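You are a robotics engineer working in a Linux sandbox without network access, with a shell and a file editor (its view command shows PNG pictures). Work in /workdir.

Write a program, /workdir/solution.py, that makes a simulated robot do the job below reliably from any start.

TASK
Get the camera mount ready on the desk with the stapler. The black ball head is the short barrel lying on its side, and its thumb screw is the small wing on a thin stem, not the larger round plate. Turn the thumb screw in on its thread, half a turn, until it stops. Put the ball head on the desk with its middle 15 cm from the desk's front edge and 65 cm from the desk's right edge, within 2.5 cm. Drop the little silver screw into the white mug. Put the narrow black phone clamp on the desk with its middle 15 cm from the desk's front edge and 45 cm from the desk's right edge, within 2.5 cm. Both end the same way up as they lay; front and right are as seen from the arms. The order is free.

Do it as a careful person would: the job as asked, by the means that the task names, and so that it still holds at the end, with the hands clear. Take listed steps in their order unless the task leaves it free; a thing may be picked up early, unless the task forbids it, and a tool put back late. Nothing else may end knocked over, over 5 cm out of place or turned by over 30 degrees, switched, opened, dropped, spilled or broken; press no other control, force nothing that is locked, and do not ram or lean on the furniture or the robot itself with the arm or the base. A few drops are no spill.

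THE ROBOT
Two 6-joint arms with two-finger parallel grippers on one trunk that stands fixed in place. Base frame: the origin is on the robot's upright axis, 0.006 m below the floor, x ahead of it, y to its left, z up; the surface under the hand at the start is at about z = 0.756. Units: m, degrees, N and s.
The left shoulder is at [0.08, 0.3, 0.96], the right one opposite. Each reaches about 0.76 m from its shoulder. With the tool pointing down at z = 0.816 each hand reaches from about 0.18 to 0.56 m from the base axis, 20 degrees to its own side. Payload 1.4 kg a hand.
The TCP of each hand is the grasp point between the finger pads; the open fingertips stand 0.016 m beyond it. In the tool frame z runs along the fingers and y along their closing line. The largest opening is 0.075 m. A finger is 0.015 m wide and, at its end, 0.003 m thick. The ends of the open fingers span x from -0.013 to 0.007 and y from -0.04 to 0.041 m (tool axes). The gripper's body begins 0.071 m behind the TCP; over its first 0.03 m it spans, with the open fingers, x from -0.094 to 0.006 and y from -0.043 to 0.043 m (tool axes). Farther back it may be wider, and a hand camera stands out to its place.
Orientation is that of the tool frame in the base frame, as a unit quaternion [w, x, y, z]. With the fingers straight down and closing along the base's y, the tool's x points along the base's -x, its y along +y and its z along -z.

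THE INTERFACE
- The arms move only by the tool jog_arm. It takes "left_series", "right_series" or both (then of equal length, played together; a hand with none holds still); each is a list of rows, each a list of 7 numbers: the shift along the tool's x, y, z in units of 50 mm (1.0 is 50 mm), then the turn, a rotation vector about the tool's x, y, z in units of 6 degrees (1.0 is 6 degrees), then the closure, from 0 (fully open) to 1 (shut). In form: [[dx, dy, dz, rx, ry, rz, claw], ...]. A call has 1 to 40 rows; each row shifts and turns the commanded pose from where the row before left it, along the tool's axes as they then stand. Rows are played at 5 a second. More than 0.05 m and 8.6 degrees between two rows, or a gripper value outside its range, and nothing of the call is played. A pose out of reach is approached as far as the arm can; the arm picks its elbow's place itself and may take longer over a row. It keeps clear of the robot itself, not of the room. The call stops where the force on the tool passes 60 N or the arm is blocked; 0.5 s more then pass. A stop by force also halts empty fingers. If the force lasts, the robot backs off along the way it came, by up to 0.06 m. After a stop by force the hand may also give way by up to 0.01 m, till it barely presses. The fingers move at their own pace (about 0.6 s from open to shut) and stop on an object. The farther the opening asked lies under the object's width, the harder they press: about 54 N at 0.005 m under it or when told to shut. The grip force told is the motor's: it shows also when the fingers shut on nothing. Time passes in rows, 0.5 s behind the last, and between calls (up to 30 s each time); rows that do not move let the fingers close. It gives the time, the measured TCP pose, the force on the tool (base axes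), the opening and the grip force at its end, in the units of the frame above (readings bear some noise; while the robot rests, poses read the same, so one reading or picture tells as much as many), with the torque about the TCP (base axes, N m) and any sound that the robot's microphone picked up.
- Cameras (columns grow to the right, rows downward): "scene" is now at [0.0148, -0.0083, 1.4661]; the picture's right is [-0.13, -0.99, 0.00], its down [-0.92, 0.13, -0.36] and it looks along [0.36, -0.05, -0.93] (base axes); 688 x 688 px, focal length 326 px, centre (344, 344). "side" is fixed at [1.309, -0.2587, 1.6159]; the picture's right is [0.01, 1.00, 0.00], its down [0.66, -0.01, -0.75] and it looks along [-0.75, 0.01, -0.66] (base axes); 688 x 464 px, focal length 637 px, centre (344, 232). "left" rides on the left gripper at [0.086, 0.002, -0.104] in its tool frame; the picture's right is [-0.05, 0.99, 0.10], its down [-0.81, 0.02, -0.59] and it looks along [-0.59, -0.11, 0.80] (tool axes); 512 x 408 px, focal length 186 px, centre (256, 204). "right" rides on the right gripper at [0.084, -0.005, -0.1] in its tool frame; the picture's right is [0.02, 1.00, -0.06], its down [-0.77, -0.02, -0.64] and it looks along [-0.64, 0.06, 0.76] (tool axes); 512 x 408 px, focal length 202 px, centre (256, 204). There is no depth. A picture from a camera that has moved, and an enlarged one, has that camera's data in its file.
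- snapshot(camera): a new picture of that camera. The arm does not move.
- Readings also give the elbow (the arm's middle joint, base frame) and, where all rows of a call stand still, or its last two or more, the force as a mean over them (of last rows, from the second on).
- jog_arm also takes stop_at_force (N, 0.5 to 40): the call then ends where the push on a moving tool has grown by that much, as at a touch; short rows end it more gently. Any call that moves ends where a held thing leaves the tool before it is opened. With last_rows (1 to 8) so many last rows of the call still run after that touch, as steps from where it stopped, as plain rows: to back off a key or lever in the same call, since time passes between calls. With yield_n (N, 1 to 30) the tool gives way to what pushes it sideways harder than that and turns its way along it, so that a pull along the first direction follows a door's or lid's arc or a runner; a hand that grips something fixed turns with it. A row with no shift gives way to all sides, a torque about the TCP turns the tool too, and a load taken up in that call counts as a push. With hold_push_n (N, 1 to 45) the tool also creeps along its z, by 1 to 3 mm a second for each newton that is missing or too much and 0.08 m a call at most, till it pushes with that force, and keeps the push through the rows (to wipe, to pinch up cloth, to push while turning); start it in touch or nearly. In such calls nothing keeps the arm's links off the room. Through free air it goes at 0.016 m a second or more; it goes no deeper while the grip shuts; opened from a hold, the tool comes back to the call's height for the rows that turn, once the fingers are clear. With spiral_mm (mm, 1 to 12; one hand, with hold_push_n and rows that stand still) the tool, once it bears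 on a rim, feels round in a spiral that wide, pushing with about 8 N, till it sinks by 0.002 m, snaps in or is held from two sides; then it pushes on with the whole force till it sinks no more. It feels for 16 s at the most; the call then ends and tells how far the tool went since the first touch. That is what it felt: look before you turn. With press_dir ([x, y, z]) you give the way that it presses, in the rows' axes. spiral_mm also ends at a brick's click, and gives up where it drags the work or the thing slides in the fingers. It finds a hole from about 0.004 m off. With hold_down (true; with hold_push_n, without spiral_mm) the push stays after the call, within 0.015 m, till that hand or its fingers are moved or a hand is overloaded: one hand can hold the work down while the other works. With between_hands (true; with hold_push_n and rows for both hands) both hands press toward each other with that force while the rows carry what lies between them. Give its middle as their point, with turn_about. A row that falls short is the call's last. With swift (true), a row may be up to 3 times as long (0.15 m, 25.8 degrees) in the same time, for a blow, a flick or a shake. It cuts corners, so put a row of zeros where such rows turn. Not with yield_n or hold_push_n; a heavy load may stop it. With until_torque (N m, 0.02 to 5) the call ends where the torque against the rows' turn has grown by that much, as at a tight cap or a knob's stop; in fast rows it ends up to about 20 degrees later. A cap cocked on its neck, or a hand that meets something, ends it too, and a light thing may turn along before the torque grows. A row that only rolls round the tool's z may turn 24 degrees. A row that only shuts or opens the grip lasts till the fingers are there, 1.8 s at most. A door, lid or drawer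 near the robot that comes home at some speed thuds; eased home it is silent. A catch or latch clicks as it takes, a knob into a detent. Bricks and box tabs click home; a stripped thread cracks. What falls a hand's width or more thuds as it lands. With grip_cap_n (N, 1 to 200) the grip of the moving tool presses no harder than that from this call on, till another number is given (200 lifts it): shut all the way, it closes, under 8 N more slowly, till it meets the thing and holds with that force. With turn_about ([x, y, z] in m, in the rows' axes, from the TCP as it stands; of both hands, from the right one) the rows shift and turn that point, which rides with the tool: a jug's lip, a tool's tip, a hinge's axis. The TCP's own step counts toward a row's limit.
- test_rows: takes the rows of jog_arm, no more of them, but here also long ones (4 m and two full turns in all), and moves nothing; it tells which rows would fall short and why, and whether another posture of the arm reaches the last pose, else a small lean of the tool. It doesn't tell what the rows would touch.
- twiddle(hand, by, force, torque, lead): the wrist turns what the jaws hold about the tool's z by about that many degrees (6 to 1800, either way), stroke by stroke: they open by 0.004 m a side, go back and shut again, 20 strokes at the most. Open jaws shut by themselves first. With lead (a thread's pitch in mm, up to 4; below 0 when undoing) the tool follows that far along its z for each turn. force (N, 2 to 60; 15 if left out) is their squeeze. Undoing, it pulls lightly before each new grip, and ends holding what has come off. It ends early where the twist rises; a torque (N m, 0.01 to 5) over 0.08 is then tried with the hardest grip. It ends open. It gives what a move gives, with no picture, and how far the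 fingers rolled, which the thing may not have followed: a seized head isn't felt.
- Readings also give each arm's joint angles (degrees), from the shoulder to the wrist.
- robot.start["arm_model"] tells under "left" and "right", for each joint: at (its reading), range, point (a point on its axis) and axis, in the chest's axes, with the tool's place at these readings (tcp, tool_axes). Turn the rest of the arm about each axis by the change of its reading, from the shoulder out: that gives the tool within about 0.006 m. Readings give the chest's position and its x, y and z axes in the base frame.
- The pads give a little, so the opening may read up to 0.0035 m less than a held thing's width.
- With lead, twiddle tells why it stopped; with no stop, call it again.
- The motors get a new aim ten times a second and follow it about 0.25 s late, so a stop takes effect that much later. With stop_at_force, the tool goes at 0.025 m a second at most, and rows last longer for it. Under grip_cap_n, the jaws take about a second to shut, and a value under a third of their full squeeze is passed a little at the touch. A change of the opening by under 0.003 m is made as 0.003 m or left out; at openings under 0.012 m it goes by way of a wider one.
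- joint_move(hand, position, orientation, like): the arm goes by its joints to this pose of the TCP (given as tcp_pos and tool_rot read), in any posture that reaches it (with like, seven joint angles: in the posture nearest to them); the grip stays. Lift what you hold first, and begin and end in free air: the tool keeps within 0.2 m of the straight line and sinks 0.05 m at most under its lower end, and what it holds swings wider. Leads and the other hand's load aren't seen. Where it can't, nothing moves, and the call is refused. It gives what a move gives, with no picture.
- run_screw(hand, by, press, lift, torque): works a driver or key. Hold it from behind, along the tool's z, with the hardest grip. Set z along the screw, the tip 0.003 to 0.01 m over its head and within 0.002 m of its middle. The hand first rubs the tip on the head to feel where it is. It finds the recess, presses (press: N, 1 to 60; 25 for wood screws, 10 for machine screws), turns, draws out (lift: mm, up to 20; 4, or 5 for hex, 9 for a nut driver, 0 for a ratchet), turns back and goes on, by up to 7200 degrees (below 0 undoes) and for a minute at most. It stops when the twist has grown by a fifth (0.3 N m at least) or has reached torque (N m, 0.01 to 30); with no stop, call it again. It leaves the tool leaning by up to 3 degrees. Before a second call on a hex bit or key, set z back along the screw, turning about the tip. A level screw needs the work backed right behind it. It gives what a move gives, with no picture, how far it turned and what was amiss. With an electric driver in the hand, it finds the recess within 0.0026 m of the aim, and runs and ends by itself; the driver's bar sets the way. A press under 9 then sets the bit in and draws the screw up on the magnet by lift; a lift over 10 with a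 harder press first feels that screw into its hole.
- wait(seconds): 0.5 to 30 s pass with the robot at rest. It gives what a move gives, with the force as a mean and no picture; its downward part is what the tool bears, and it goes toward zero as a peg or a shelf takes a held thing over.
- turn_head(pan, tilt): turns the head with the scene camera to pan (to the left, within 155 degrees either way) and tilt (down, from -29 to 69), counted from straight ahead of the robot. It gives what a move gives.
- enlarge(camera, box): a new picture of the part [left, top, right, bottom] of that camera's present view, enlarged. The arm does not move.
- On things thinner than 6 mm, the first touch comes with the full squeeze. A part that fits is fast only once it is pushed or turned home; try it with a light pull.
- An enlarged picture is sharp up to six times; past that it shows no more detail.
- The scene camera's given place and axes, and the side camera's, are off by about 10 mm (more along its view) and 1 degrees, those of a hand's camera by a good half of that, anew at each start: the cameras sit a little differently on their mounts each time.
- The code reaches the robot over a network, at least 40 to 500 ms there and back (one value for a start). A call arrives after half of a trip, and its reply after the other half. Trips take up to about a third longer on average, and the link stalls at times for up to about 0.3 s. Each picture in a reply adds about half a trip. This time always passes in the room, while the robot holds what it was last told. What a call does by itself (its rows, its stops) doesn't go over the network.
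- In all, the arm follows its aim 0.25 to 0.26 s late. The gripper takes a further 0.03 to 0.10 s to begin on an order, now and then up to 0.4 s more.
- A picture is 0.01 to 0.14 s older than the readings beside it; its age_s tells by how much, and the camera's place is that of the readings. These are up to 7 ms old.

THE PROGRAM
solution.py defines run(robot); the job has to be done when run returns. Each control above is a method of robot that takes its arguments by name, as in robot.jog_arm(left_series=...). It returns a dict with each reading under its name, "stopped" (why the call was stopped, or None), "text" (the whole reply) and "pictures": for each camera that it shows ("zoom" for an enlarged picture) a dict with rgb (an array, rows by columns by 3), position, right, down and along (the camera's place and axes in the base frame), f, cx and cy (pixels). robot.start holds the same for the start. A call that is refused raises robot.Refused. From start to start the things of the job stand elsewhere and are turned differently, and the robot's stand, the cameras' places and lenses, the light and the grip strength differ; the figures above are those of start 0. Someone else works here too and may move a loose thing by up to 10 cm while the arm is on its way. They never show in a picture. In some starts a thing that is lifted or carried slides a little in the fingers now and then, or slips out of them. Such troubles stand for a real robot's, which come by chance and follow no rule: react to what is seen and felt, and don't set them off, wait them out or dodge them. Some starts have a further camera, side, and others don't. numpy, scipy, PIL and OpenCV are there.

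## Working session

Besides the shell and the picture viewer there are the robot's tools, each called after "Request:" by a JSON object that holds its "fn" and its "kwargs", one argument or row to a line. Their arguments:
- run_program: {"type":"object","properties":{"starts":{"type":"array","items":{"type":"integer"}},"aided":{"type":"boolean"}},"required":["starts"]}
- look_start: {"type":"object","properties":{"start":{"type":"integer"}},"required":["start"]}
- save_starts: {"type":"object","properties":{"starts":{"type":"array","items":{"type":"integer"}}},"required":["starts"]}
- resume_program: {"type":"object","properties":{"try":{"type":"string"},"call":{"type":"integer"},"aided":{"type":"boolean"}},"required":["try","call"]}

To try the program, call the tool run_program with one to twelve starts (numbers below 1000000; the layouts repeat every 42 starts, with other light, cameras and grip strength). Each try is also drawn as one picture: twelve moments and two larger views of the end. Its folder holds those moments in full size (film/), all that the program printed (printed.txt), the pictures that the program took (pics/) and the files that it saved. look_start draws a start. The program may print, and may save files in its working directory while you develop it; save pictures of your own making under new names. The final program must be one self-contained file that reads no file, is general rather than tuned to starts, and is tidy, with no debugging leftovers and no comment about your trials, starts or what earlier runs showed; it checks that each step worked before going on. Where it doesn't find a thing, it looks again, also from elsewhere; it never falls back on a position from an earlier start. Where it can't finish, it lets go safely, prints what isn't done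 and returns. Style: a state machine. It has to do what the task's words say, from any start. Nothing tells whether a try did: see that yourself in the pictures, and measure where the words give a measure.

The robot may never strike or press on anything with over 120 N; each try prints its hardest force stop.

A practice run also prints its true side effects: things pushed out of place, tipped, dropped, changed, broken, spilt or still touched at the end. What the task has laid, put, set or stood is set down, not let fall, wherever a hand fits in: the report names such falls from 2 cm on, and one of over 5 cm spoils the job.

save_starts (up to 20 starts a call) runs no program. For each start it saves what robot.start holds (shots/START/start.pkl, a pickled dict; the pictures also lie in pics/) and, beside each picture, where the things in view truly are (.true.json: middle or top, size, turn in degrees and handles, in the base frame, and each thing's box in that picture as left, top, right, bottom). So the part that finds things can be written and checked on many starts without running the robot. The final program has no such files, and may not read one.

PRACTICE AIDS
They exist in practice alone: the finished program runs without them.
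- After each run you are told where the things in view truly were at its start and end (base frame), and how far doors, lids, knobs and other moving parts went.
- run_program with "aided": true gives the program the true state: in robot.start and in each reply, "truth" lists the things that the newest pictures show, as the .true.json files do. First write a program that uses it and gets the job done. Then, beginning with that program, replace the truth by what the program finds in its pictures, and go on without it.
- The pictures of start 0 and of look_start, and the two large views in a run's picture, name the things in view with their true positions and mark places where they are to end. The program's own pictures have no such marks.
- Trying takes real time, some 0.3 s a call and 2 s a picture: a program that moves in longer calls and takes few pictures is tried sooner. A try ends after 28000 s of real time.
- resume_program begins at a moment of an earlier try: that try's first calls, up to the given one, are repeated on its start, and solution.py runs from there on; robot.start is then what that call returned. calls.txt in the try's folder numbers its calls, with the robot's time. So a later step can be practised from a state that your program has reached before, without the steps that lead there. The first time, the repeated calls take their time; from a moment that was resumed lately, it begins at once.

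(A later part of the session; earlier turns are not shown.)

```bash
cd /workdir; cat > dev/summ.py <<'EOF'
import json,glob,pickle,sys,os
import numpy as np
def truth(s):
    d={}
    for f in glob.glob(f'/workdir/shots/{s}/pics/*.true.json'):
        for t in json.load(open(f))['things']:
            d[t['name']]=t
    return d
if __name__=='__main__':
  for s in sorted(int(x) for x in os.listdir('/workdir/shots')):
    if not (int(sys.argv[1])<=s<int(sys.argv[2])): continue
    d=truth(s); st=pickle.load(open(f'/workdir/shots/{s}/start.pkl','rb'))
    print('==',s,len(st['pictures']),st['head pan, tilt'],np.round(st['left_tcp_pos'],2),np.round(st['right_tcp_pos'],2), end=' ')
    for n,t in d.items():
        if 'top' in t: print(n,t['top'],t['size'],t['yaw'],end=' ')
    print()
    print('   ',end='')
    for n,t in d.items():
        if 'size' in t and 'centre' in t: print(n.split()[-1],t['centre'][:2],int(t['yaw']),t['tilt'] or '',end='|')
    t=d.get('ball head thumb screw')
    if t: print(' ts',t['axis'],t['now'],t['shut_open'],end='')
    print()
EOF
python3 dev/summ.py 0 46
```

```text
== 0 4 [-7.7, 68.8] [0.4  0.3  0.88] [ 0.39 -0.3   0.88] front right desk [0.449, -0.069, 0.756] [1.16, 0.56] -90.0 
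   head [0.367, 0.11] -73 |screw [0.351, -0.174] 146 11|mug [0.467, -0.337] -85 |clamp [0.59, -0.169] 137 |stapler [0.637, 0.215] -76 |stand [0.702, 0.099] -87 | ts [0.29, -0.96, 0.0] 0.0 [0.0, 180.0]
== 1 4 [10.5, 53.3] [0.31 0.3  1.03] [ 0.24 -0.13  1.03] front right desk [0.469, -0.132, 0.748] [1.16, 0.56] -93.0 
   head [0.607, 0.064] -101 |screw [0.392, -0.244] 161 11|mug [0.585, -0.299] -100 |clamp [0.892, -0.299] -99 | ts [-0.18, -0.98, 0.0] 0.0 [0.0, 180.0]
== 2 4 [15.1, 61.9] [0.26 0.46 1.02] [ 0.26 -0.09  1.03] front right desk [0.454, -0.085, 0.746] [1.16, 0.56] -89.0 
   head [0.458, 0.128] -89 |screw [0.397, -0.037] -10 11|mug [0.547, -0.023] -67 |clamp [0.693, -0.259] -108 |
== 3 4 [17.5, 59.7] [0.31 0.3  1.03] [ 0.27 -0.19  1.03] front right desk [0.448, -0.11, 0.752] [1.16, 0.56] -87.0 
   head [0.488, 0.03] -96 |screw [0.24, -0.104] -87 11|mug [0.409, -0.16] 91 |clamp [0.547, -0.232] 28 |stapler [0.515, 0.19] -60 | ts [-0.1, -0.99, 0.0] 0.0 [0.0, 180.0]
== 4 4 [19.3, 63.7] [0.31 0.3  1.03] [ 0.25 -0.12  1.03] front right desk [0.45, -0.082, 0.746] [1.16, 0.56] -85.0 
   head [0.263, 0.034] -73 |screw [0.254, -0.046] 28 11|mug [0.536, -0.066] 86 |clamp [0.693, -0.199] -34 |stapler [0.562, 0.244] -88 | ts [0.3, -0.95, 0.0] 0.0 [0.0, 180.0]
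== 5 4 [14.1, 51.5] [0.39 0.3  0.89] [ 0.4  -0.3   0.88] front right desk [0.498, -0.096, 0.755] [1.16, 0.56] -86.0 
   head [0.603, 0.043] -92 |mug [0.771, -0.278] -164 |clamp [0.954, -0.204] -87 | ts [-0.03, -1.0, 0.0] 0.0 [0.0, 180.0]
== 6 4 [2.0, 57.6] [0.4  0.3  0.88] [ 0.4  -0.3   0.88] front right desk [0.489, -0.155, 0.754] [1.16, 0.56] -96.0 
   head [0.506, -0.034] -79 |screw [0.277, -0.253] -178 11|mug [0.639, -0.336] 71 |clamp [0.624, -0.469] 26 |stapler [0.659, 0.006] -65 | ts [0.19, -0.98, 0.0] 0.0 [0.0, 180.0]
== 7 4 [-2.1, 65.3] [0.28 0.18 1.03] [ 0.25 -0.11  1.03] front right desk [0.511, -0.037, 0.751] [1.16, 0.56] -97.0 
   head [0.334, 0.115] -104 |screw [0.239, 0.009] 148 11|mug [0.443, -0.098] 7 |clamp [0.627, -0.114] 15 | ts [-0.24, -0.97, 0.0] 0.0 [0.0, 180.0]
== 8 4 [8.7, 56.2] [0.39 0.3  0.89] [ 0.4  -0.3   0.89] front right desk [0.437, -0.168, 0.758] [1.16, 0.56] -95.0 
   head [0.64, 0.004] -78 |screw [0.375, -0.215] -111 11|mug [0.586, -0.281] 34 |clamp [0.849, -0.336] -99 | ts [0.2, -0.98, 0.0] 0.0 [0.0, 180.0]
== 9 4 [12.5, 63.6] [0.31 0.3  1.03] [ 0.29 -0.16  1.03] front right desk [0.484, -0.113, 0.74] [1.16, 0.56] -90.0 
   head [0.595, -0.025] -93 |mug [0.646, -0.222] 72 |clamp [0.918, -0.255] -86 | ts [-0.05, -1.0, 0.0] 0.0 [0.0, 180.0]
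== 10 4 [11.5, 43.9] [0.25 0.09 1.03] [ 0.29 -0.17  1.03] front right desk [0.523, -0.113, 0.745] [1.16, 0.56] -94.0 
   head [0.676, -0.005] -98 |mug [0.752, -0.289] 171 |clamp [0.944, -0.289] -95 | ts [-0.13, -0.99, 0.0] 0.0 [0.0, 180.0]
== 11 4 [6.3, 46.4] [0.31 0.3  1.03] [ 0.28 -0.19  1.03] front right desk [0.533, -0.124, 0.742] [1.16, 0.56] -93.0 
   head [0.647, -0.078] -98 |mug [0.592, -0.344] -115 |clamp [0.743, -0.189] 7 | ts [-0.14, -0.99, 0.0] 0.0 [0.0, 180.0]
== 12 4 [-16.2, 46.8] [0.4  0.3  0.88] [ 0.4  -0.3   0.88] front right desk [0.5, 0.096, 0.753] [1.16, 0.56] -89.0 
   head [0.475, 0.132] -103 |screw [0.488, -0.164] 104 11|mug [0.613, -0.217] 49 |clamp [0.75, -0.311] -73 |stapler [0.669, 0.254] -60 |stand [0.773, 0.172] -83 |
== 13 4 [-6.4, 63.2] [0.31 0.3  1.03] [ 0.32 -0.23  1.03] front right desk [0.469, -0.047, 0.742] [1.16, 0.56] -89.0 
   head [0.564, 0.01] -95 |screw [0.374, -0.135] -90 11|mug [0.499, -0.265] 72 |clamp [0.71, -0.32] -55 | ts [-0.08, -1.0, 0.0] 0.0 [0.0, 180.0]
== 14 4 [-8.3, 62.9] [0.25 0.1  1.03] [ 0.3  -0.15  1.03] front right desk [0.5, -0.08, 0.743] [1.16, 0.56] -93.0 
   head [0.587, 0.086] -101 |mug [0.496, -0.178] 26 |clamp [0.751, -0.297] -5 | ts [-0.2, -0.98, 0.0] 0.0 [0.0, 180.0]
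== 15 4 [6.7, 65.7] [0.31 0.3  1.03] [ 0.29 -0.26  1.03] front right desk [0.457, -0.122, 0.745] [1.16, 0.56] -95.0 
   head [0.481, -0.144] -90 |screw [0.331, -0.158] -101 11|mug [0.518, -0.306] 2 |clamp [0.632, -0.331] 141 | ts [-0.01, -1.0, 0.0] 0.0 [0.0, 180.0]
== 16 4 [19.0, 68.8] [0.4  0.3  0.89] [ 0.4  -0.3   0.88] front right desk [0.454, -0.101, 0.743] [1.16, 0.56] -91.0 
   head [0.427, 0.009] -95 |mug [0.479, -0.137] 105 |clamp [0.619, -0.187] 130 |stapler [0.606, 0.092] -119 |stand [0.723, 0.037] -79 | ts [-0.09, -1.0, 0.0] 0.0 [0.0, 180.0]
== 17 4 [8.5, 50.3] [0.31 0.3  1.03] [ 0.27 -0.19  1.03] front right desk [0.503, -0.102, 0.74] [1.16, 0.56] -90.0 
   head [0.387, 0.049] -97 |mug [0.545, -0.104] -91 |clamp [0.661, -0.21] 104 |stapler [0.598, 0.167] -77 | ts [-0.13, -0.99, 0.0] 0.0 [0.0, 180.0]
== 18 4 [16.8, 60.2] [0.31 0.3  1.03] [ 0.29 -0.16  1.03] front right desk [0.519, -0.021, 0.741] [1.16, 0.56] -85.0 
   head [0.4, -0.022] -85 |screw [0.246, -0.093] 84 11|mug [0.543, -0.228] -25 |clamp [0.564, -0.067] 94 | ts [0.09, -1.0, 0.0] 0.0 [0.0, 180.0]
== 19 4 [-4.6, 67.0] [0.4  0.3  0.89] [ 0.4  -0.3   0.88] front right desk [0.462, -0.042, 0.747] [1.16, 0.56] -87.0 
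   head [0.417, -0.059] -90 |screw [0.344, -0.094] 126 11|mug [0.48, -0.21] -108 |clamp [0.624, -0.255] 107 |stapler [0.662, 0.227] -19 |stand [0.721, 0.118] -80 | ts [0.01, -1.0, 0.0] 0.0 [0.0, 180.0]
== 20 4 [14.2, 61.4] [0.4  0.3  0.89] [ 0.39 -0.3   0.88] front right desk [0.493, -0.077, 0.76] [1.16, 0.56] -89.0 
   head [0.513, -0.084] -96 |screw [0.417, -0.054] -169 11|mug [0.562, -0.2] -24 |clamp [0.742, -0.226] -52 |stapler [0.588, 0.253] -128 |stand [0.703, 0.131] -82 | ts [-0.11, -0.99, 0.0] 0.0 [0.0, 180.0]
== 21 4 [11.1, 62.1] [0.4 0.3 0.9] [ 0.4  -0.3   0.88] front right desk [0.443, -0.15, 0.752] [1.16, 0.56] -96.0 
   head [0.439, -0.006] -90 |mug [0.418, -0.225] -65 |clamp [0.706, -0.246] -177 |stapler [0.665, 0.136] -112 | ts [0.01, -1.0, 0.0] 0.0 [0.0, 180.0]
== 22 4 [13.3, 49.3] [0.4  0.3  0.89] [ 0.4  -0.3   0.89] front right desk [0.506, -0.109, 0.76] [1.16, 0.56] -92.0 
   head [0.546, 0.076] -104 |screw [0.46, -0.178] -174 11|mug [0.621, -0.154] -147 |clamp [0.755, -0.238] -163 |stapler [0.663, 0.243] -93 |stand [0.778, 0.125] -86 | ts [-0.25, -0.97, 0.0] 0.0 [0.0, 180.0]
== 23 4 [4.1, 55.4] [0.4  0.3  0.88] [ 0.4  -0.3   0.88] front right desk [0.494, -0.156, 0.748] [1.16, 0.56] -91.0 
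   head [0.453, 0.011] -78 |screw [0.294, -0.21] -143 11|mug [0.567, -0.285] -50 |clamp [0.728, -0.391] -35 |stapler [0.657, 0.176] -65 |stand [0.697, 0.053] -80 | ts [0.21, -0.98, 0.0] 0.0 [0.0, 180.0]
== 24 4 [17.5, 66.0] [0.31 0.3  1.03] [ 0.32 -0.23  1.03] front right desk [0.47, -0.076, 0.742] [1.16, 0.56] -87.0 
   head [0.369, -0.09] -97 |screw [0.338, -0.198] 20 11|mug [0.499, -0.143] 17 |clamp [0.697, -0.174] 28 |stapler [0.544, 0.239] -85 | ts [-0.12, -0.99, 0.0] 0.0 [0.0, 180.0]
== 25 4 [-1.6, 66.6] [0.31 0.3  1.03] [ 0.27 -0.28  1.03] front right desk [0.509, -0.172, 0.753] [1.16, 0.56] -93.0 
   head [0.567, -0.114] -83 |screw [0.344, -0.287] -130 11|mug [0.487, -0.414] 175 |clamp [0.697, -0.268] 111 |
== 26 4 [3.8, 49.8] [0.31 0.3  1.03] [ 0.29 -0.26  1.03] front right desk [0.502, -0.116, 0.745] [1.16, 0.56] -94.0 
   head [0.476, 0.009] -78 |screw [0.319, -0.281] 176 11|mug [0.499, -0.278] 121 |clamp [0.676, -0.503] -126 | ts [0.21, -0.98, 0.0] 0.0 [0.0, 180.0]
== 27 4 [-1.6, 67.9] [0.31 0.3  1.03] [ 0.23 -0.14  1.03] front right desk [0.474, -0.02, 0.753] [1.16, 0.56] -84.0 
   head [0.391, 0.058] -94 |screw [0.259, -0.332] -180 11|mug [0.549, -0.296] 63 |clamp [0.757, -0.324] -161 | ts [-0.06, -1.0, 0.0] 0.0 [0.0, 180.0]
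== 28 4 [-12.9, 62.7] [0.31 0.3  1.03] [ 0.28 -0.28  1.03] front right desk [0.476, -0.116, 0.745] [1.16, 0.56] -96.0 
   head [0.435, -0.092] -94 |mug [0.547, -0.234] -8 |clamp [0.548, -0.429] 124 | ts [-0.07, -1.0, 0.0] 0.0 [0.0, 180.0]
== 29 4 [-0.1, 65.8] [0.4  0.3  0.89] [ 0.4  -0.3   0.88] front right desk [0.454, -0.122, 0.759] [1.16, 0.56] -88.0 
   head [0.462, -0.071] -71 |mug [0.43, -0.389] 84 |clamp [0.572, -0.32] -7 |stapler [0.619, 0.076] -107 |stand [0.71, 0.012] -76 | ts [0.33, -0.94, 0.0] 0.0 [0.0, 180.0]
== 30 4 [-12.2, 61.9] [0.31 0.3  1.03] [ 0.24 -0.31  1.03] front right desk [0.436, -0.1, 0.741] [1.16, 0.56] -94.0 
   head [0.414, -0.186] -90 |screw [0.324, -0.137] -149 11|mug [0.525, -0.397] 125 |clamp [0.651, -0.457] 66 | ts [0.0, -1.0, 0.0] 0.0 [0.0, 180.0]
== 31 4 [-8.8, 60.4] [0.39 0.3  0.89] [ 0.4  -0.3   0.88] front right desk [0.498, -0.078, 0.753] [1.16, 0.56] -92.0 
   head [0.508, -0.072] -77 |mug [0.465, -0.19] -79 |clamp [0.654, -0.389] 80 |stapler [0.74, 0.124] -29 | ts [0.23, -0.97, 0.0] 0.0 [0.0, 180.0]
== 32 4 [9.1, 60.9] [0.31 0.3  1.03] [ 0.3  -0.26  1.03] front right desk [0.509, -0.136, 0.744] [1.16, 0.56] -97.0 
   head [0.588, -0.047] -98 |screw [0.248, -0.247] -146 11|mug [0.609, -0.277] -148 |clamp [0.717, -0.274] -165 | ts [-0.13, -0.99, 0.0] 0.0 [0.0, 180.0]
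== 33 4 [-1.9, 68.8] [0.4 0.3 0.9] [ 0.4  -0.3   0.88] front right desk [0.446, -0.152, 0.752] [1.16, 0.56] -91.0 
   head [0.351, -0.014] -99 |screw [0.262, -0.331] 131 11|mug [0.408, -0.423] -126 |clamp [0.688, -0.336] -123 |stapler [0.617, 0.039] -125 | ts [-0.15, -0.99, 0.0] 0.0 [0.0, 180.0]
== 34 4 [-1.6, 58.3] [0.28 0.19 1.03] [ 0.39 -0.3   0.88] front right desk [0.491, -0.029, 0.743] [1.16, 0.56] -87.0 
   head [0.589, 0.19] -106 |screw [0.467, -0.107] -83 11|mug [0.673, -0.051] -88 |clamp [0.929, -0.14] -86 | ts [-0.28, -0.96, 0.0] 0.0 [0.0, 180.0]
== 35 4 [-10.4, 57.5] [0.31 0.3  1.03] [ 0.23 -0.14  1.03] front right desk [0.444, -0.103, 0.743] [1.16, 0.56] -95.0 
   head [0.492, 0.017] -95 |mug [0.563, -0.35] -44 |clamp [0.589, -0.225] -135 | ts [-0.08, -1.0, 0.0] 0.0 [0.0, 180.0]
== 36 4 [48.0, 53.2] [0.39 0.3  0.89] [ 0.4  -0.3   0.88] front right desk [0.387, 0.236, 0.749] [1.16, 0.56] -48.0 
   head [0.331, 0.365] -64 |screw [0.358, 0.004] 131 11|mug [0.514, 0.078] 54 |clamp [0.649, 0.203] -172 |stapler [0.321, 0.516] -38 |stand [0.42, 0.532] -35 | ts [0.44, -0.9, 0.0] 0.0 [0.0, 180.0]
== 37 4 [12.5, 68.8] [0.4  0.3  0.89] [ 0.4  -0.3   0.88] front right desk [0.447, -0.109, 0.751] [1.16, 0.56] -91.0 
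   head [0.306, 0.053] -102 |screw [0.291, -0.332] -119 11|mug [0.406, -0.074] 62 |clamp [0.592, -0.207] -119 |stapler [0.634, 0.197] -56 |stand [0.665, 0.083] -85 |
== 38 4 [-5.3, 53.1] [0.4  0.3  0.88] [ 0.4  -0.3   0.88] front right desk [0.506, -0.049, 0.757] [1.16, 0.56] -90.0 
   head [0.551, 0.032] -104 |screw [0.365, -0.064] 76 11|mug [0.575, -0.156] -46 |clamp [0.717, -0.221] -170 |stapler [0.607, 0.211] -37 |stand [0.714, 0.153] -81 | ts [-0.24, -0.97, 0.0] 0.0 [0.0, 180.0]
== 39 4 [13.9, 63.3] [0.31 0.3  1.03] [ 0.23 -0.14  1.03] front right desk [0.47, -0.084, 0.742] [1.16, 0.56] -90.0 
   head [0.281, 0.054] -85 |mug [0.476, -0.151] -168 |clamp [0.634, -0.211] 75 |stapler [0.568, 0.13] -123 | ts [0.08, -1.0, 0.0] 0.0 [0.0, 180.0]
== 40 4 [17.1, 68.8] [0.4  0.3  0.89] [ 0.4  -0.3   0.88] front right desk [0.533, -0.072, 0.753] [1.16, 0.56] -91.0 
   head [0.477, 0.113] -108 |screw [0.355, -0.214] -136 11|mug [0.543, -0.083] 45 |clamp [0.665, -0.249] -34 |stapler [0.634, 0.172] -107 |stand [0.749, 0.13] -77 | ts [-0.3, -0.95, 0.0] 0.0 [0.0, 180.0]
== 41 4 [-11.5, 64.0] [0.39 0.3  0.89] [ 0.4  -0.3   0.88] front right desk [0.495, -0.11, 0.755] [1.16, 0.56] -97.0 
   head [0.596, -0.053] -109 |screw [0.335, -0.195] 166 11|mug [0.652, -0.188] 99 |clamp [0.573, -0.443] 145 |stapler [0.763, 0.116] -63 | ts [-0.33, -0.94, 0.0] 0.0 [0.0, 180.0]
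== 42 4 [-5.8, 63.4] [0.4  0.3  0.89] [ 0.39 -0.3   0.88] front right desk [0.449, -0.069, 0.756] [1.16, 0.56] -90.0 
   head [0.367, 0.11] -73 |screw [0.351, -0.174] 146 11|mug [0.467, -0.337] -85 |clamp [0.59, -0.169] 137 |stapler [0.637, 0.215] -76 |stand [0.702, 0.099] -87 | ts [0.29, -0.96, 0.0] 0.0 [0.0, 180.0]
== 43 4 [8.9, 51.9] [0.31 0.3  1.03] [ 0.25 -0.12  1.03] front right desk [0.469, -0.132, 0.748] [1.16, 0.56] -93.0 
   head [0.607, 0.064] -101 |screw [0.392, -0.244] 161 11|mug [0.585, -0.299] -100 |clamp [0.892, -0.299] -99 | ts [-0.18, -0.98, 0.0] 0.0 [0.0, 180.0]
== 44 4 [15.4, 63.2] [0.26 0.46 1.02] [ 0.26 -0.09  1.03] front right desk [0.454, -0.085, 0.746] [1.16, 0.56] -89.0 
   head [0.458, 0.128] -89 |screw [0.397, -0.037] -10 11|mug [0.547, -0.023] -67 |clamp [0.693, -0.259] -108 | ts [0.01, -1.0, 0.0] 0.0 [0.0, 180.0]
== 45 4 [15.7, 68.8] [0.31 0.3  1.03] [ 0.27 -0.19  1.03] front right desk [0.448, -0.11, 0.752] [1.16, 0.56] -87.0 
   head [0.488, 0.03] -96 |screw [0.24, -0.104] -87 11|mug [0.409, -0.16] 91 |clamp [0.547, -0.232] 28 |stapler [0.515, 0.19] -60 | ts [-0.1, -0.99, 0.0] 0.0 [0.0, 180.0]
```

Request:
{"fn": "look_start", "kwargs": {
  "start": 5
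}}

```text
time_s: 0.0
left_tcp_pos: [0.3947, 0.303, 0.8899]
left_tool_rot: [-0.003, 0.0, 1.0, 0.003]
left_wrist_force: [-0.1, 0.0, -0.1]
left_torque: [0.03, -0.04, 0.0]
left_gripper_width: 0.075
left_finger_force: 0.1
left_joint angles: [-0.3, 26.4, 0.0, 92.7, 61.4, 90.4, -0.3]
left_elbow: [0.197, 0.3011, 1.1969]
right_tcp_pos: [0.3976, -0.3029, 0.8845]
right_tool_rot: [0.002, -0.001, 1.0, -0.003]
right_wrist_force: [-0.7, -0.2, 0.8]
right_torque: [-0.03, -0.04, -0.01]
right_gripper_width: 0.075
right_finger_force: 0.1
right_joint angles: [-0.2, 26.7, 0.0, 93.3, 59.8, 90.4, -0.3]
right_elbow: [0.199, -0.3008, 1.196]
chest position: [-0.0001, -0.0001, 0.9601]
chest axes: [[1.0, 0.0, 0.0], [0.0, 1.0, 0.0], [0.0, 0.0, 1.0]]
head pan, tilt: [14.1, 51.5]
pictures: runs/004_start5/pics/000_scene.png, runs/004_start5/pics/000_right.png, runs/004_start5/pics/000_left.png, runs/004_start5/pics/000_side.png
```

```bash
cd /workdir; cat > dev/mont.py <<'EOF'
import sys,cv2,numpy as np
cam=sys.argv[1]; out=sys.argv[2]; cols=int(sys.argv[3]); ss=[int(x) for x in sys.argv[4:]]
ims=[]
for s in ss:
    im=cv2.imread(f'/workdir/shots/{s}/pics/000_{cam}.png')
    cv2.putText(im,str(s),(5,25),0,0.9,(0,255,255),2); ims.append(im)
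while len(ims)%cols: ims.append(ims[0]*0)
cv2.imwrite(out,np.vstack([np.hstack(ims[i:i+cols]) for i in range(0,len(ims),cols)]))
EOF
python3 dev/mont.py scene /tmp/m.png 3 1 5 10 36 12 26
```

```text
(no output)
```

View /tmp/m.png

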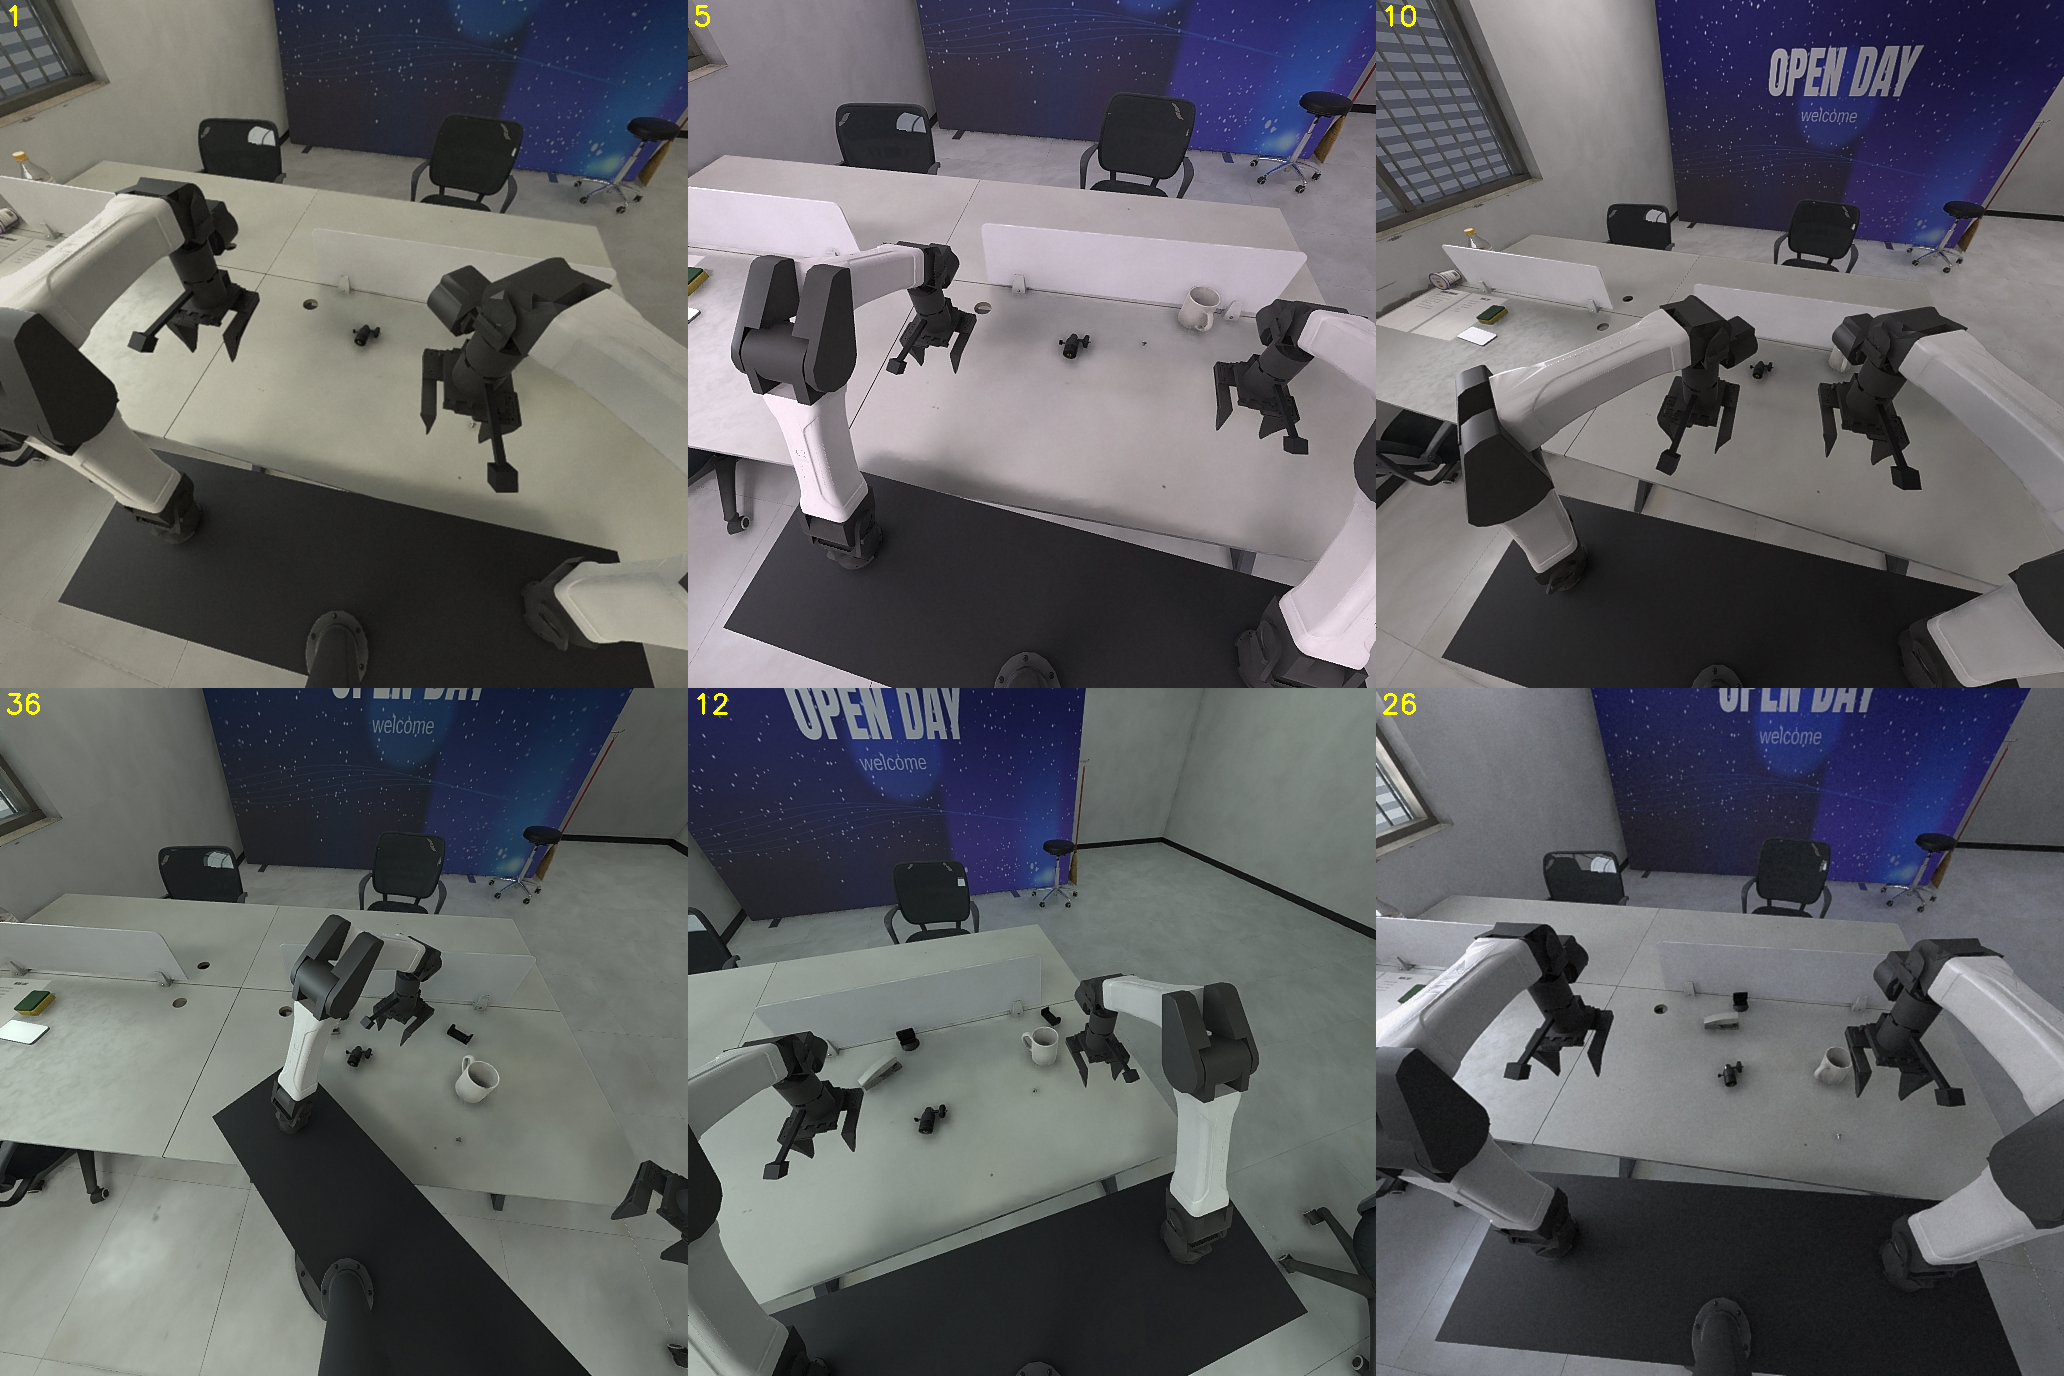

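View /workdir/runs/004_start5/pics/000_side.png

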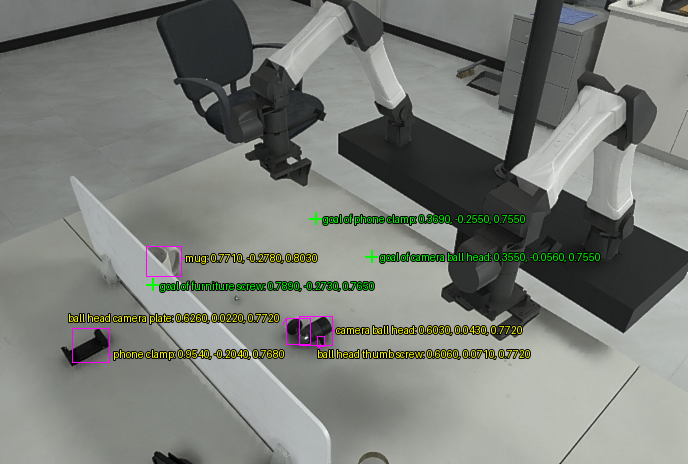

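View /workdir/runs/004_start5/pics/000_scene.png

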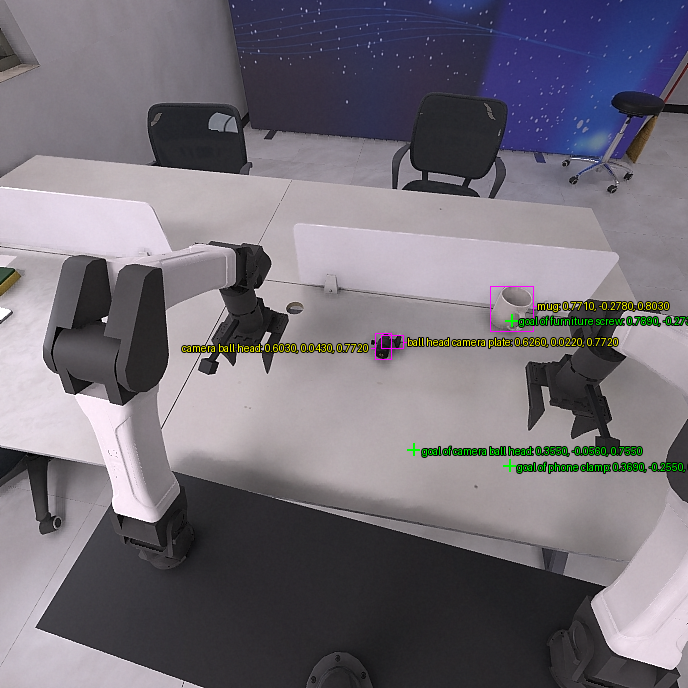

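```bash
cd /workdir; python3 - <<'EOF'
import sys; sys.path.insert(0,'dev')
from summ import *
for s in [1,5]:
    print('==',s)
    for n,t in truth(s).items(): print(t)
EOF
```

```text
== 1
{'name': 'camera ball head', 'centre': [0.607, 0.064, 0.765], 'size': [0.035, 0.063, 0.035], 'yaw': -101.0, 'tilt': 0, 'foot_top_z': [0.748, 0.783]}
{'name': 'ball head thumb screw', 'centre': [0.614, 0.091, 0.766], 'handles': [[0.615, 0.093, 0.766]], 'moves': 'turns', 'axis': [-0.18, -0.98, 0.0], 'pivot': [0.613, 0.083, 0.766], 'now': 0.0, 'shut_open': [0.0, 180.0]}
{'name': 'front right desk', 'top': [0.469, -0.132, 0.748], 'size': [1.16, 0.56], 'yaw': -93.0}
{'name': 'furniture screw', 'centre': [0.392, -0.244, 0.754], 'size': [0.014, 0.013, 0.013], 'yaw': 161.0, 'tilt': 11, 'foot_top_z': [0.746, 0.762], 'box': [21, 178, 30, 183]}
{'name': 'mug', 'centre': [0.585, -0.299, 0.795], 'size': [0.114, 0.077, 0.094], 'yaw': -100.0, 'tilt': 0, 'foot_top_z': [0.748, 0.842], 'handles': [[0.576, -0.351, 0.803]], 'box': [12, 231, 79, 275]}
{'name': 'phone clamp', 'centre': [0.892, -0.299, 0.761], 'size': [0.034, 0.059, 0.027], 'yaw': -99.0, 'tilt': 0, 'foot_top_z': [0.748, 0.774]}
== 5
{'name': 'camera ball head', 'centre': [0.603, 0.043, 0.772], 'size': [0.035, 0.063, 0.035], 'yaw': -92.0, 'tilt': 0, 'foot_top_z': [0.755, 0.79], 'box': [110, 219, 140, 249]}
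{'name': 'ball head thumb screw', 'centre': [0.606, 0.071, 0.772], 'handles': [[0.607, 0.073, 0.772]], 'moves': 'turns', 'axis': [-0.03, -1.0, 0.0], 'pivot': [0.606, 0.063, 0.772], 'now': 0.0, 'shut_open': [0.0, 180.0]}
{'name': 'front right desk', 'top': [0.498, -0.096, 0.755], 'size': [1.16, 0.56], 'yaw': -86.0}
{'name': 'mug', 'centre': [0.771, -0.278, 0.803], 'size': [0.117, 0.079, 0.096], 'yaw': -164.0, 'tilt': 0, 'foot_top_z': [0.755, 0.851], 'handles': [[0.719, -0.293, 0.811]], 'box': [0, 262, 71, 310]}
{'name': 'phone clamp', 'centre': [0.954, -0.204, 0.768], 'size': [0.034, 0.059, 0.027], 'yaw': -87.0, 'tilt': 0, 'foot_top_z': [0.755, 0.781]}
{'name': 'ball head camera plate', 'centre': [0.626, 0.022, 0.772], 'moves': 'turns', 'axis': [0.0, 0.0, 1.0], 'pivot': [0.627, 0.042, 0.772], 'now': -0.0, 'shut_open': [0.0, 120.0], 'box': [109, 236, 124, 251]}
```

```bash
cd /workdir; python3 dev/mont.py side /tmp/m.png 3 1 8 9 10 34 11; python3 - <<'EOF'
import sys; sys.path.insert(0,'dev')
from summ import *
for s in range(42):
    d=truth(s)
    if s+42<60: d={**truth(s+42),**d}
    dk=d['front right desk']; c=np.array(dk['top'][:2]); a=np.radians(dk['yaw']+90); u=np.array([np.cos(a),np.sin(a)]); v=np.array([-u[1],u[0]])
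    o=f'{s:2d} '
    for n in ['camera ball head','phone clamp','furniture screw','mug','stapler']:
        if n not in d: o+=' '*27; continue
        p=np.array(d[n]['centre'][:2])
        o+=f"{n.split()[-1][:5]} R{np.linalg.norm(p-[.06,-.3]):.2f} L{np.linalg.norm(p-[.06,.3]):.2f} ({(p-c)@u+.29:.2f},{(p-c)@v+.6:.2f}) "
    print(o)
EOF
```

```text
 0 head R0.51 L0.36 (0.21,0.78) clamp R0.55 L0.71 (0.43,0.50) screw R0.32 L0.56 (0.19,0.49) mug R0.41 L0.76 (0.31,0.33) stapl R0.77 L0.58 (0.48,0.88) 
 1 head R0.66 L0.60 (0.42,0.80) clamp R0.83 L1.03 (0.72,0.46) screw R0.34 L0.64 (0.22,0.48) mug R0.53 L0.80 (0.41,0.44)                            
 2 head R0.58 L0.43 (0.30,0.81) clamp R0.63 L0.84 (0.53,0.42) screw R0.43 L0.48 (0.23,0.65) mug R0.56 L0.58 (0.38,0.66)                            
 3 head R0.54 L0.51 (0.34,0.74) clamp R0.49 L0.72 (0.38,0.47) screw R0.27 L0.44 (0.08,0.62) mug R0.38 L0.58 (0.25,0.55) stapl R0.67 L0.47 (0.37,0.90) 
 4 head R0.39 L0.33 (0.11,0.73) clamp R0.64 L0.81 (0.52,0.46) screw R0.32 L0.40 (0.10,0.65) mug R0.53 L0.60 (0.38,0.61) stapl R0.74 L0.51 (0.43,0.91) 
 5 head R0.64 L0.60 (0.40,0.73) clamp R0.90 L1.03 (0.74,0.46) screw R0.63 L0.75 (0.46,0.54) mug R0.71 L0.92 (0.55,0.40)                            
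 6 head R0.52 L0.56 (0.29,0.72) clamp R0.59 L0.95 (0.46,0.30) screw R0.22 L0.59 (0.09,0.48) mug R0.58 L0.86 (0.46,0.44) stapl R0.67 L0.67 (0.44,0.78) 
 7 head R0.50 L0.33 (0.10,0.73) clamp R0.60 L0.70 (0.41,0.54) screw R0.36 L0.34 (0.01,0.61) mug R0.43 L0.55 (0.23,0.53) stapl R0.75 L0.60 (0.40,0.83) 
 8 head R0.65 L0.65 (0.48,0.79) clamp R0.79 L1.01 (0.72,0.47) screw R0.33 L0.60 (0.23,0.55) mug R0.53 L0.78 (0.45,0.50)                            
 9 head R0.60 L0.63 (0.40,0.69) clamp R0.86 L1.02 (0.72,0.46)                            mug R0.59 L0.78 (0.45,0.49)                            
10 head R0.68 L0.69 (0.44,0.72) clamp R0.88 L1.06 (0.72,0.45)                            mug R0.69 L0.91 (0.53,0.44)                            
11 head R0.63 L0.70 (0.40,0.65) clamp R0.69 L0.84 (0.50,0.55)                            mug R0.53 L0.84 (0.36,0.38)                            
12 head R0.60 L0.45 (0.27,0.64) clamp R0.69 L0.92 (0.53,0.19) screw R0.45 L0.63 (0.27,0.34) mug R0.56 L0.76 (0.40,0.29) stapl R0.82 L0.61 (0.46,0.76) 
13 head R0.59 L0.58 (0.39,0.66) clamp R0.65 L0.90 (0.53,0.32) screw R0.35 L0.54 (0.19,0.51) mug R0.44 L0.72 (0.32,0.38)                            
14 head R0.65 L0.57 (0.37,0.77) clamp R0.69 L0.91 (0.55,0.40)                            mug R0.45 L0.65 (0.29,0.50)                            
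15 head R0.45 L0.61 (0.32,0.58) clamp R0.57 L0.85 (0.48,0.41) screw R0.31 L0.53 (0.17,0.55) mug R0.46 L0.76 (0.37,0.42)                            
16 head R0.48 L0.47 (0.26,0.71) clamp R0.57 L0.74 (0.46,0.52)                            mug R0.45 L0.61 (0.32,0.56) stapl R0.67 L0.58 (0.44,0.80) 
17 head R0.48 L0.41 (0.17,0.75) clamp R0.61 L0.79 (0.45,0.49)                            mug R0.52 L0.63 (0.33,0.60) stapl R0.71 L0.55 (0.38,0.87) 
18 head R0.44 L0.47 (0.17,0.61) clamp R0.56 L0.62 (0.33,0.55) screw R0.28 L0.43 (0.01,0.55) mug R0.49 L0.72 (0.30,0.39)                            
19 head R0.43 L0.51 (0.24,0.59) clamp R0.57 L0.79 (0.44,0.38) screw R0.35 L0.49 (0.17,0.55) mug R0.43 L0.66 (0.30,0.43) stapl R0.80 L0.61 (0.50,0.86) 
20 head R0.50 L0.59 (0.31,0.59) clamp R0.69 L0.86 (0.54,0.45) screw R0.43 L0.50 (0.21,0.62) mug R0.51 L0.71 (0.36,0.48) stapl R0.76 L0.53 (0.39,0.93) 
21 head R0.48 L0.49 (0.27,0.74) clamp R0.65 L0.85 (0.56,0.53)                            mug R0.37 L0.64 (0.27,0.52) stapl R0.75 L0.63 (0.48,0.91) 
22 head R0.61 L0.54 (0.32,0.79) clamp R0.70 L0.88 (0.54,0.48) screw R0.42 L0.62 (0.25,0.53) mug R0.58 L0.72 (0.41,0.56) stapl R0.81 L0.61 (0.43,0.96) 
23 head R0.50 L0.49 (0.25,0.77) clamp R0.67 L0.96 (0.53,0.37) screw R0.25 L0.56 (0.09,0.54) mug R0.51 L0.77 (0.37,0.47) stapl R0.76 L0.61 (0.45,0.93) 
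24 head R0.37 L0.50 (0.19,0.59) clamp R0.65 L0.79 (0.51,0.49) screw R0.30 L0.57 (0.15,0.49) mug R0.47 L0.62 (0.32,0.53) stapl R0.72 L0.49 (0.38,0.91) 
25 head R0.54 L0.65 (0.34,0.66) clamp R0.64 L0.85 (0.48,0.51) screw R0.28 L0.65 (0.13,0.48) mug R0.44 L0.83 (0.28,0.36)                            
26 head R0.52 L0.51 (0.26,0.72) clamp R0.65 L1.01 (0.49,0.23) screw R0.26 L0.64 (0.12,0.42) mug R0.44 L0.73 (0.30,0.44)                            
27 head R0.49 L0.41 (0.22,0.69) clamp R0.70 L0.94 (0.54,0.27) screw R0.20 L0.66 (0.04,0.31) mug R0.49 L0.77 (0.34,0.32)                            
28 head R0.43 L0.54 (0.25,0.62) clamp R0.50 L0.88 (0.39,0.30)                            mug R0.49 L0.72 (0.37,0.49)                            
29 head R0.46 L0.55 (0.30,0.65) clamp R0.51 L0.80 (0.40,0.40)                            mug R0.38 L0.78 (0.26,0.33) stapl R0.67 L0.60 (0.46,0.79) 
30 head R0.37 L0.60 (0.27,0.51) clamp R0.61 L0.96 (0.53,0.26) screw R0.31 L0.51 (0.18,0.56) mug R0.48 L0.84 (0.40,0.31)                            
31 head R0.50 L0.58 (0.30,0.61) clamp R0.60 L0.91 (0.46,0.29)                            mug R0.42 L0.64 (0.26,0.49) stapl R0.80 L0.70 (0.52,0.81) 
32 head R0.59 L0.63 (0.36,0.70) clamp R0.66 L0.87 (0.51,0.49) screw R0.20 L0.58 (0.04,0.46) mug R0.55 L0.80 (0.41,0.47)                            
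33 head R0.41 L0.43 (0.19,0.74) clamp R0.63 L0.89 (0.54,0.42) screw R0.20 L0.66 (0.11,0.42) mug R0.37 L0.80 (0.26,0.33) stapl R0.65 L0.62 (0.46,0.79) 
34 head R0.72 L0.54 (0.40,0.81) clamp R0.88 L0.97 (0.72,0.47) screw R0.45 L0.58 (0.26,0.52) mug R0.66 L0.71 (0.47,0.57)                            
35 head R0.54 L0.52 (0.33,0.72) clamp R0.53 L0.75 (0.45,0.49)                            mug R0.51 L0.82 (0.43,0.36)                            
36 head R0.72 L0.28 (0.33,0.73) clamp R0.77 L0.60 (0.46,0.40) screw R0.43 L0.42 (0.11,0.45) mug R0.59 L0.51 (0.28,0.40) stapl R0.86 L0.34 (0.43,0.85) 
37 head R0.43 L0.35 (0.15,0.76) clamp R0.54 L0.73 (0.44,0.50) screw R0.23 L0.67 (0.14,0.37) mug R0.41 L0.51 (0.25,0.63) stapl R0.76 L0.58 (0.47,0.91) 
38 head R0.59 L0.56 (0.34,0.68) clamp R0.66 L0.84 (0.50,0.43) screw R0.39 L0.47 (0.15,0.58) mug R0.53 L0.69 (0.36,0.49) stapl R0.75 L0.55 (0.39,0.86) 
39 head R0.42 L0.33 (0.10,0.74) clamp R0.58 L0.77 (0.45,0.47)                            mug R0.44 L0.61 (0.30,0.53) stapl R0.67 L0.54 (0.39,0.81) 
40 head R0.59 L0.46 (0.23,0.78) clamp R0.61 L0.82 (0.43,0.43) screw R0.31 L0.59 (0.11,0.45) mug R0.53 L0.62 (0.30,0.59) stapl R0.74 L0.59 (0.39,0.85) 
41 head R0.59 L0.64 (0.38,0.67) clamp R0.53 L0.90 (0.41,0.28) screw R0.29 L0.57 (0.14,0.50) mug R0.60 L0.77 (0.46,0.54) stapl R0.82 L0.73 (0.53,0.86) 
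```

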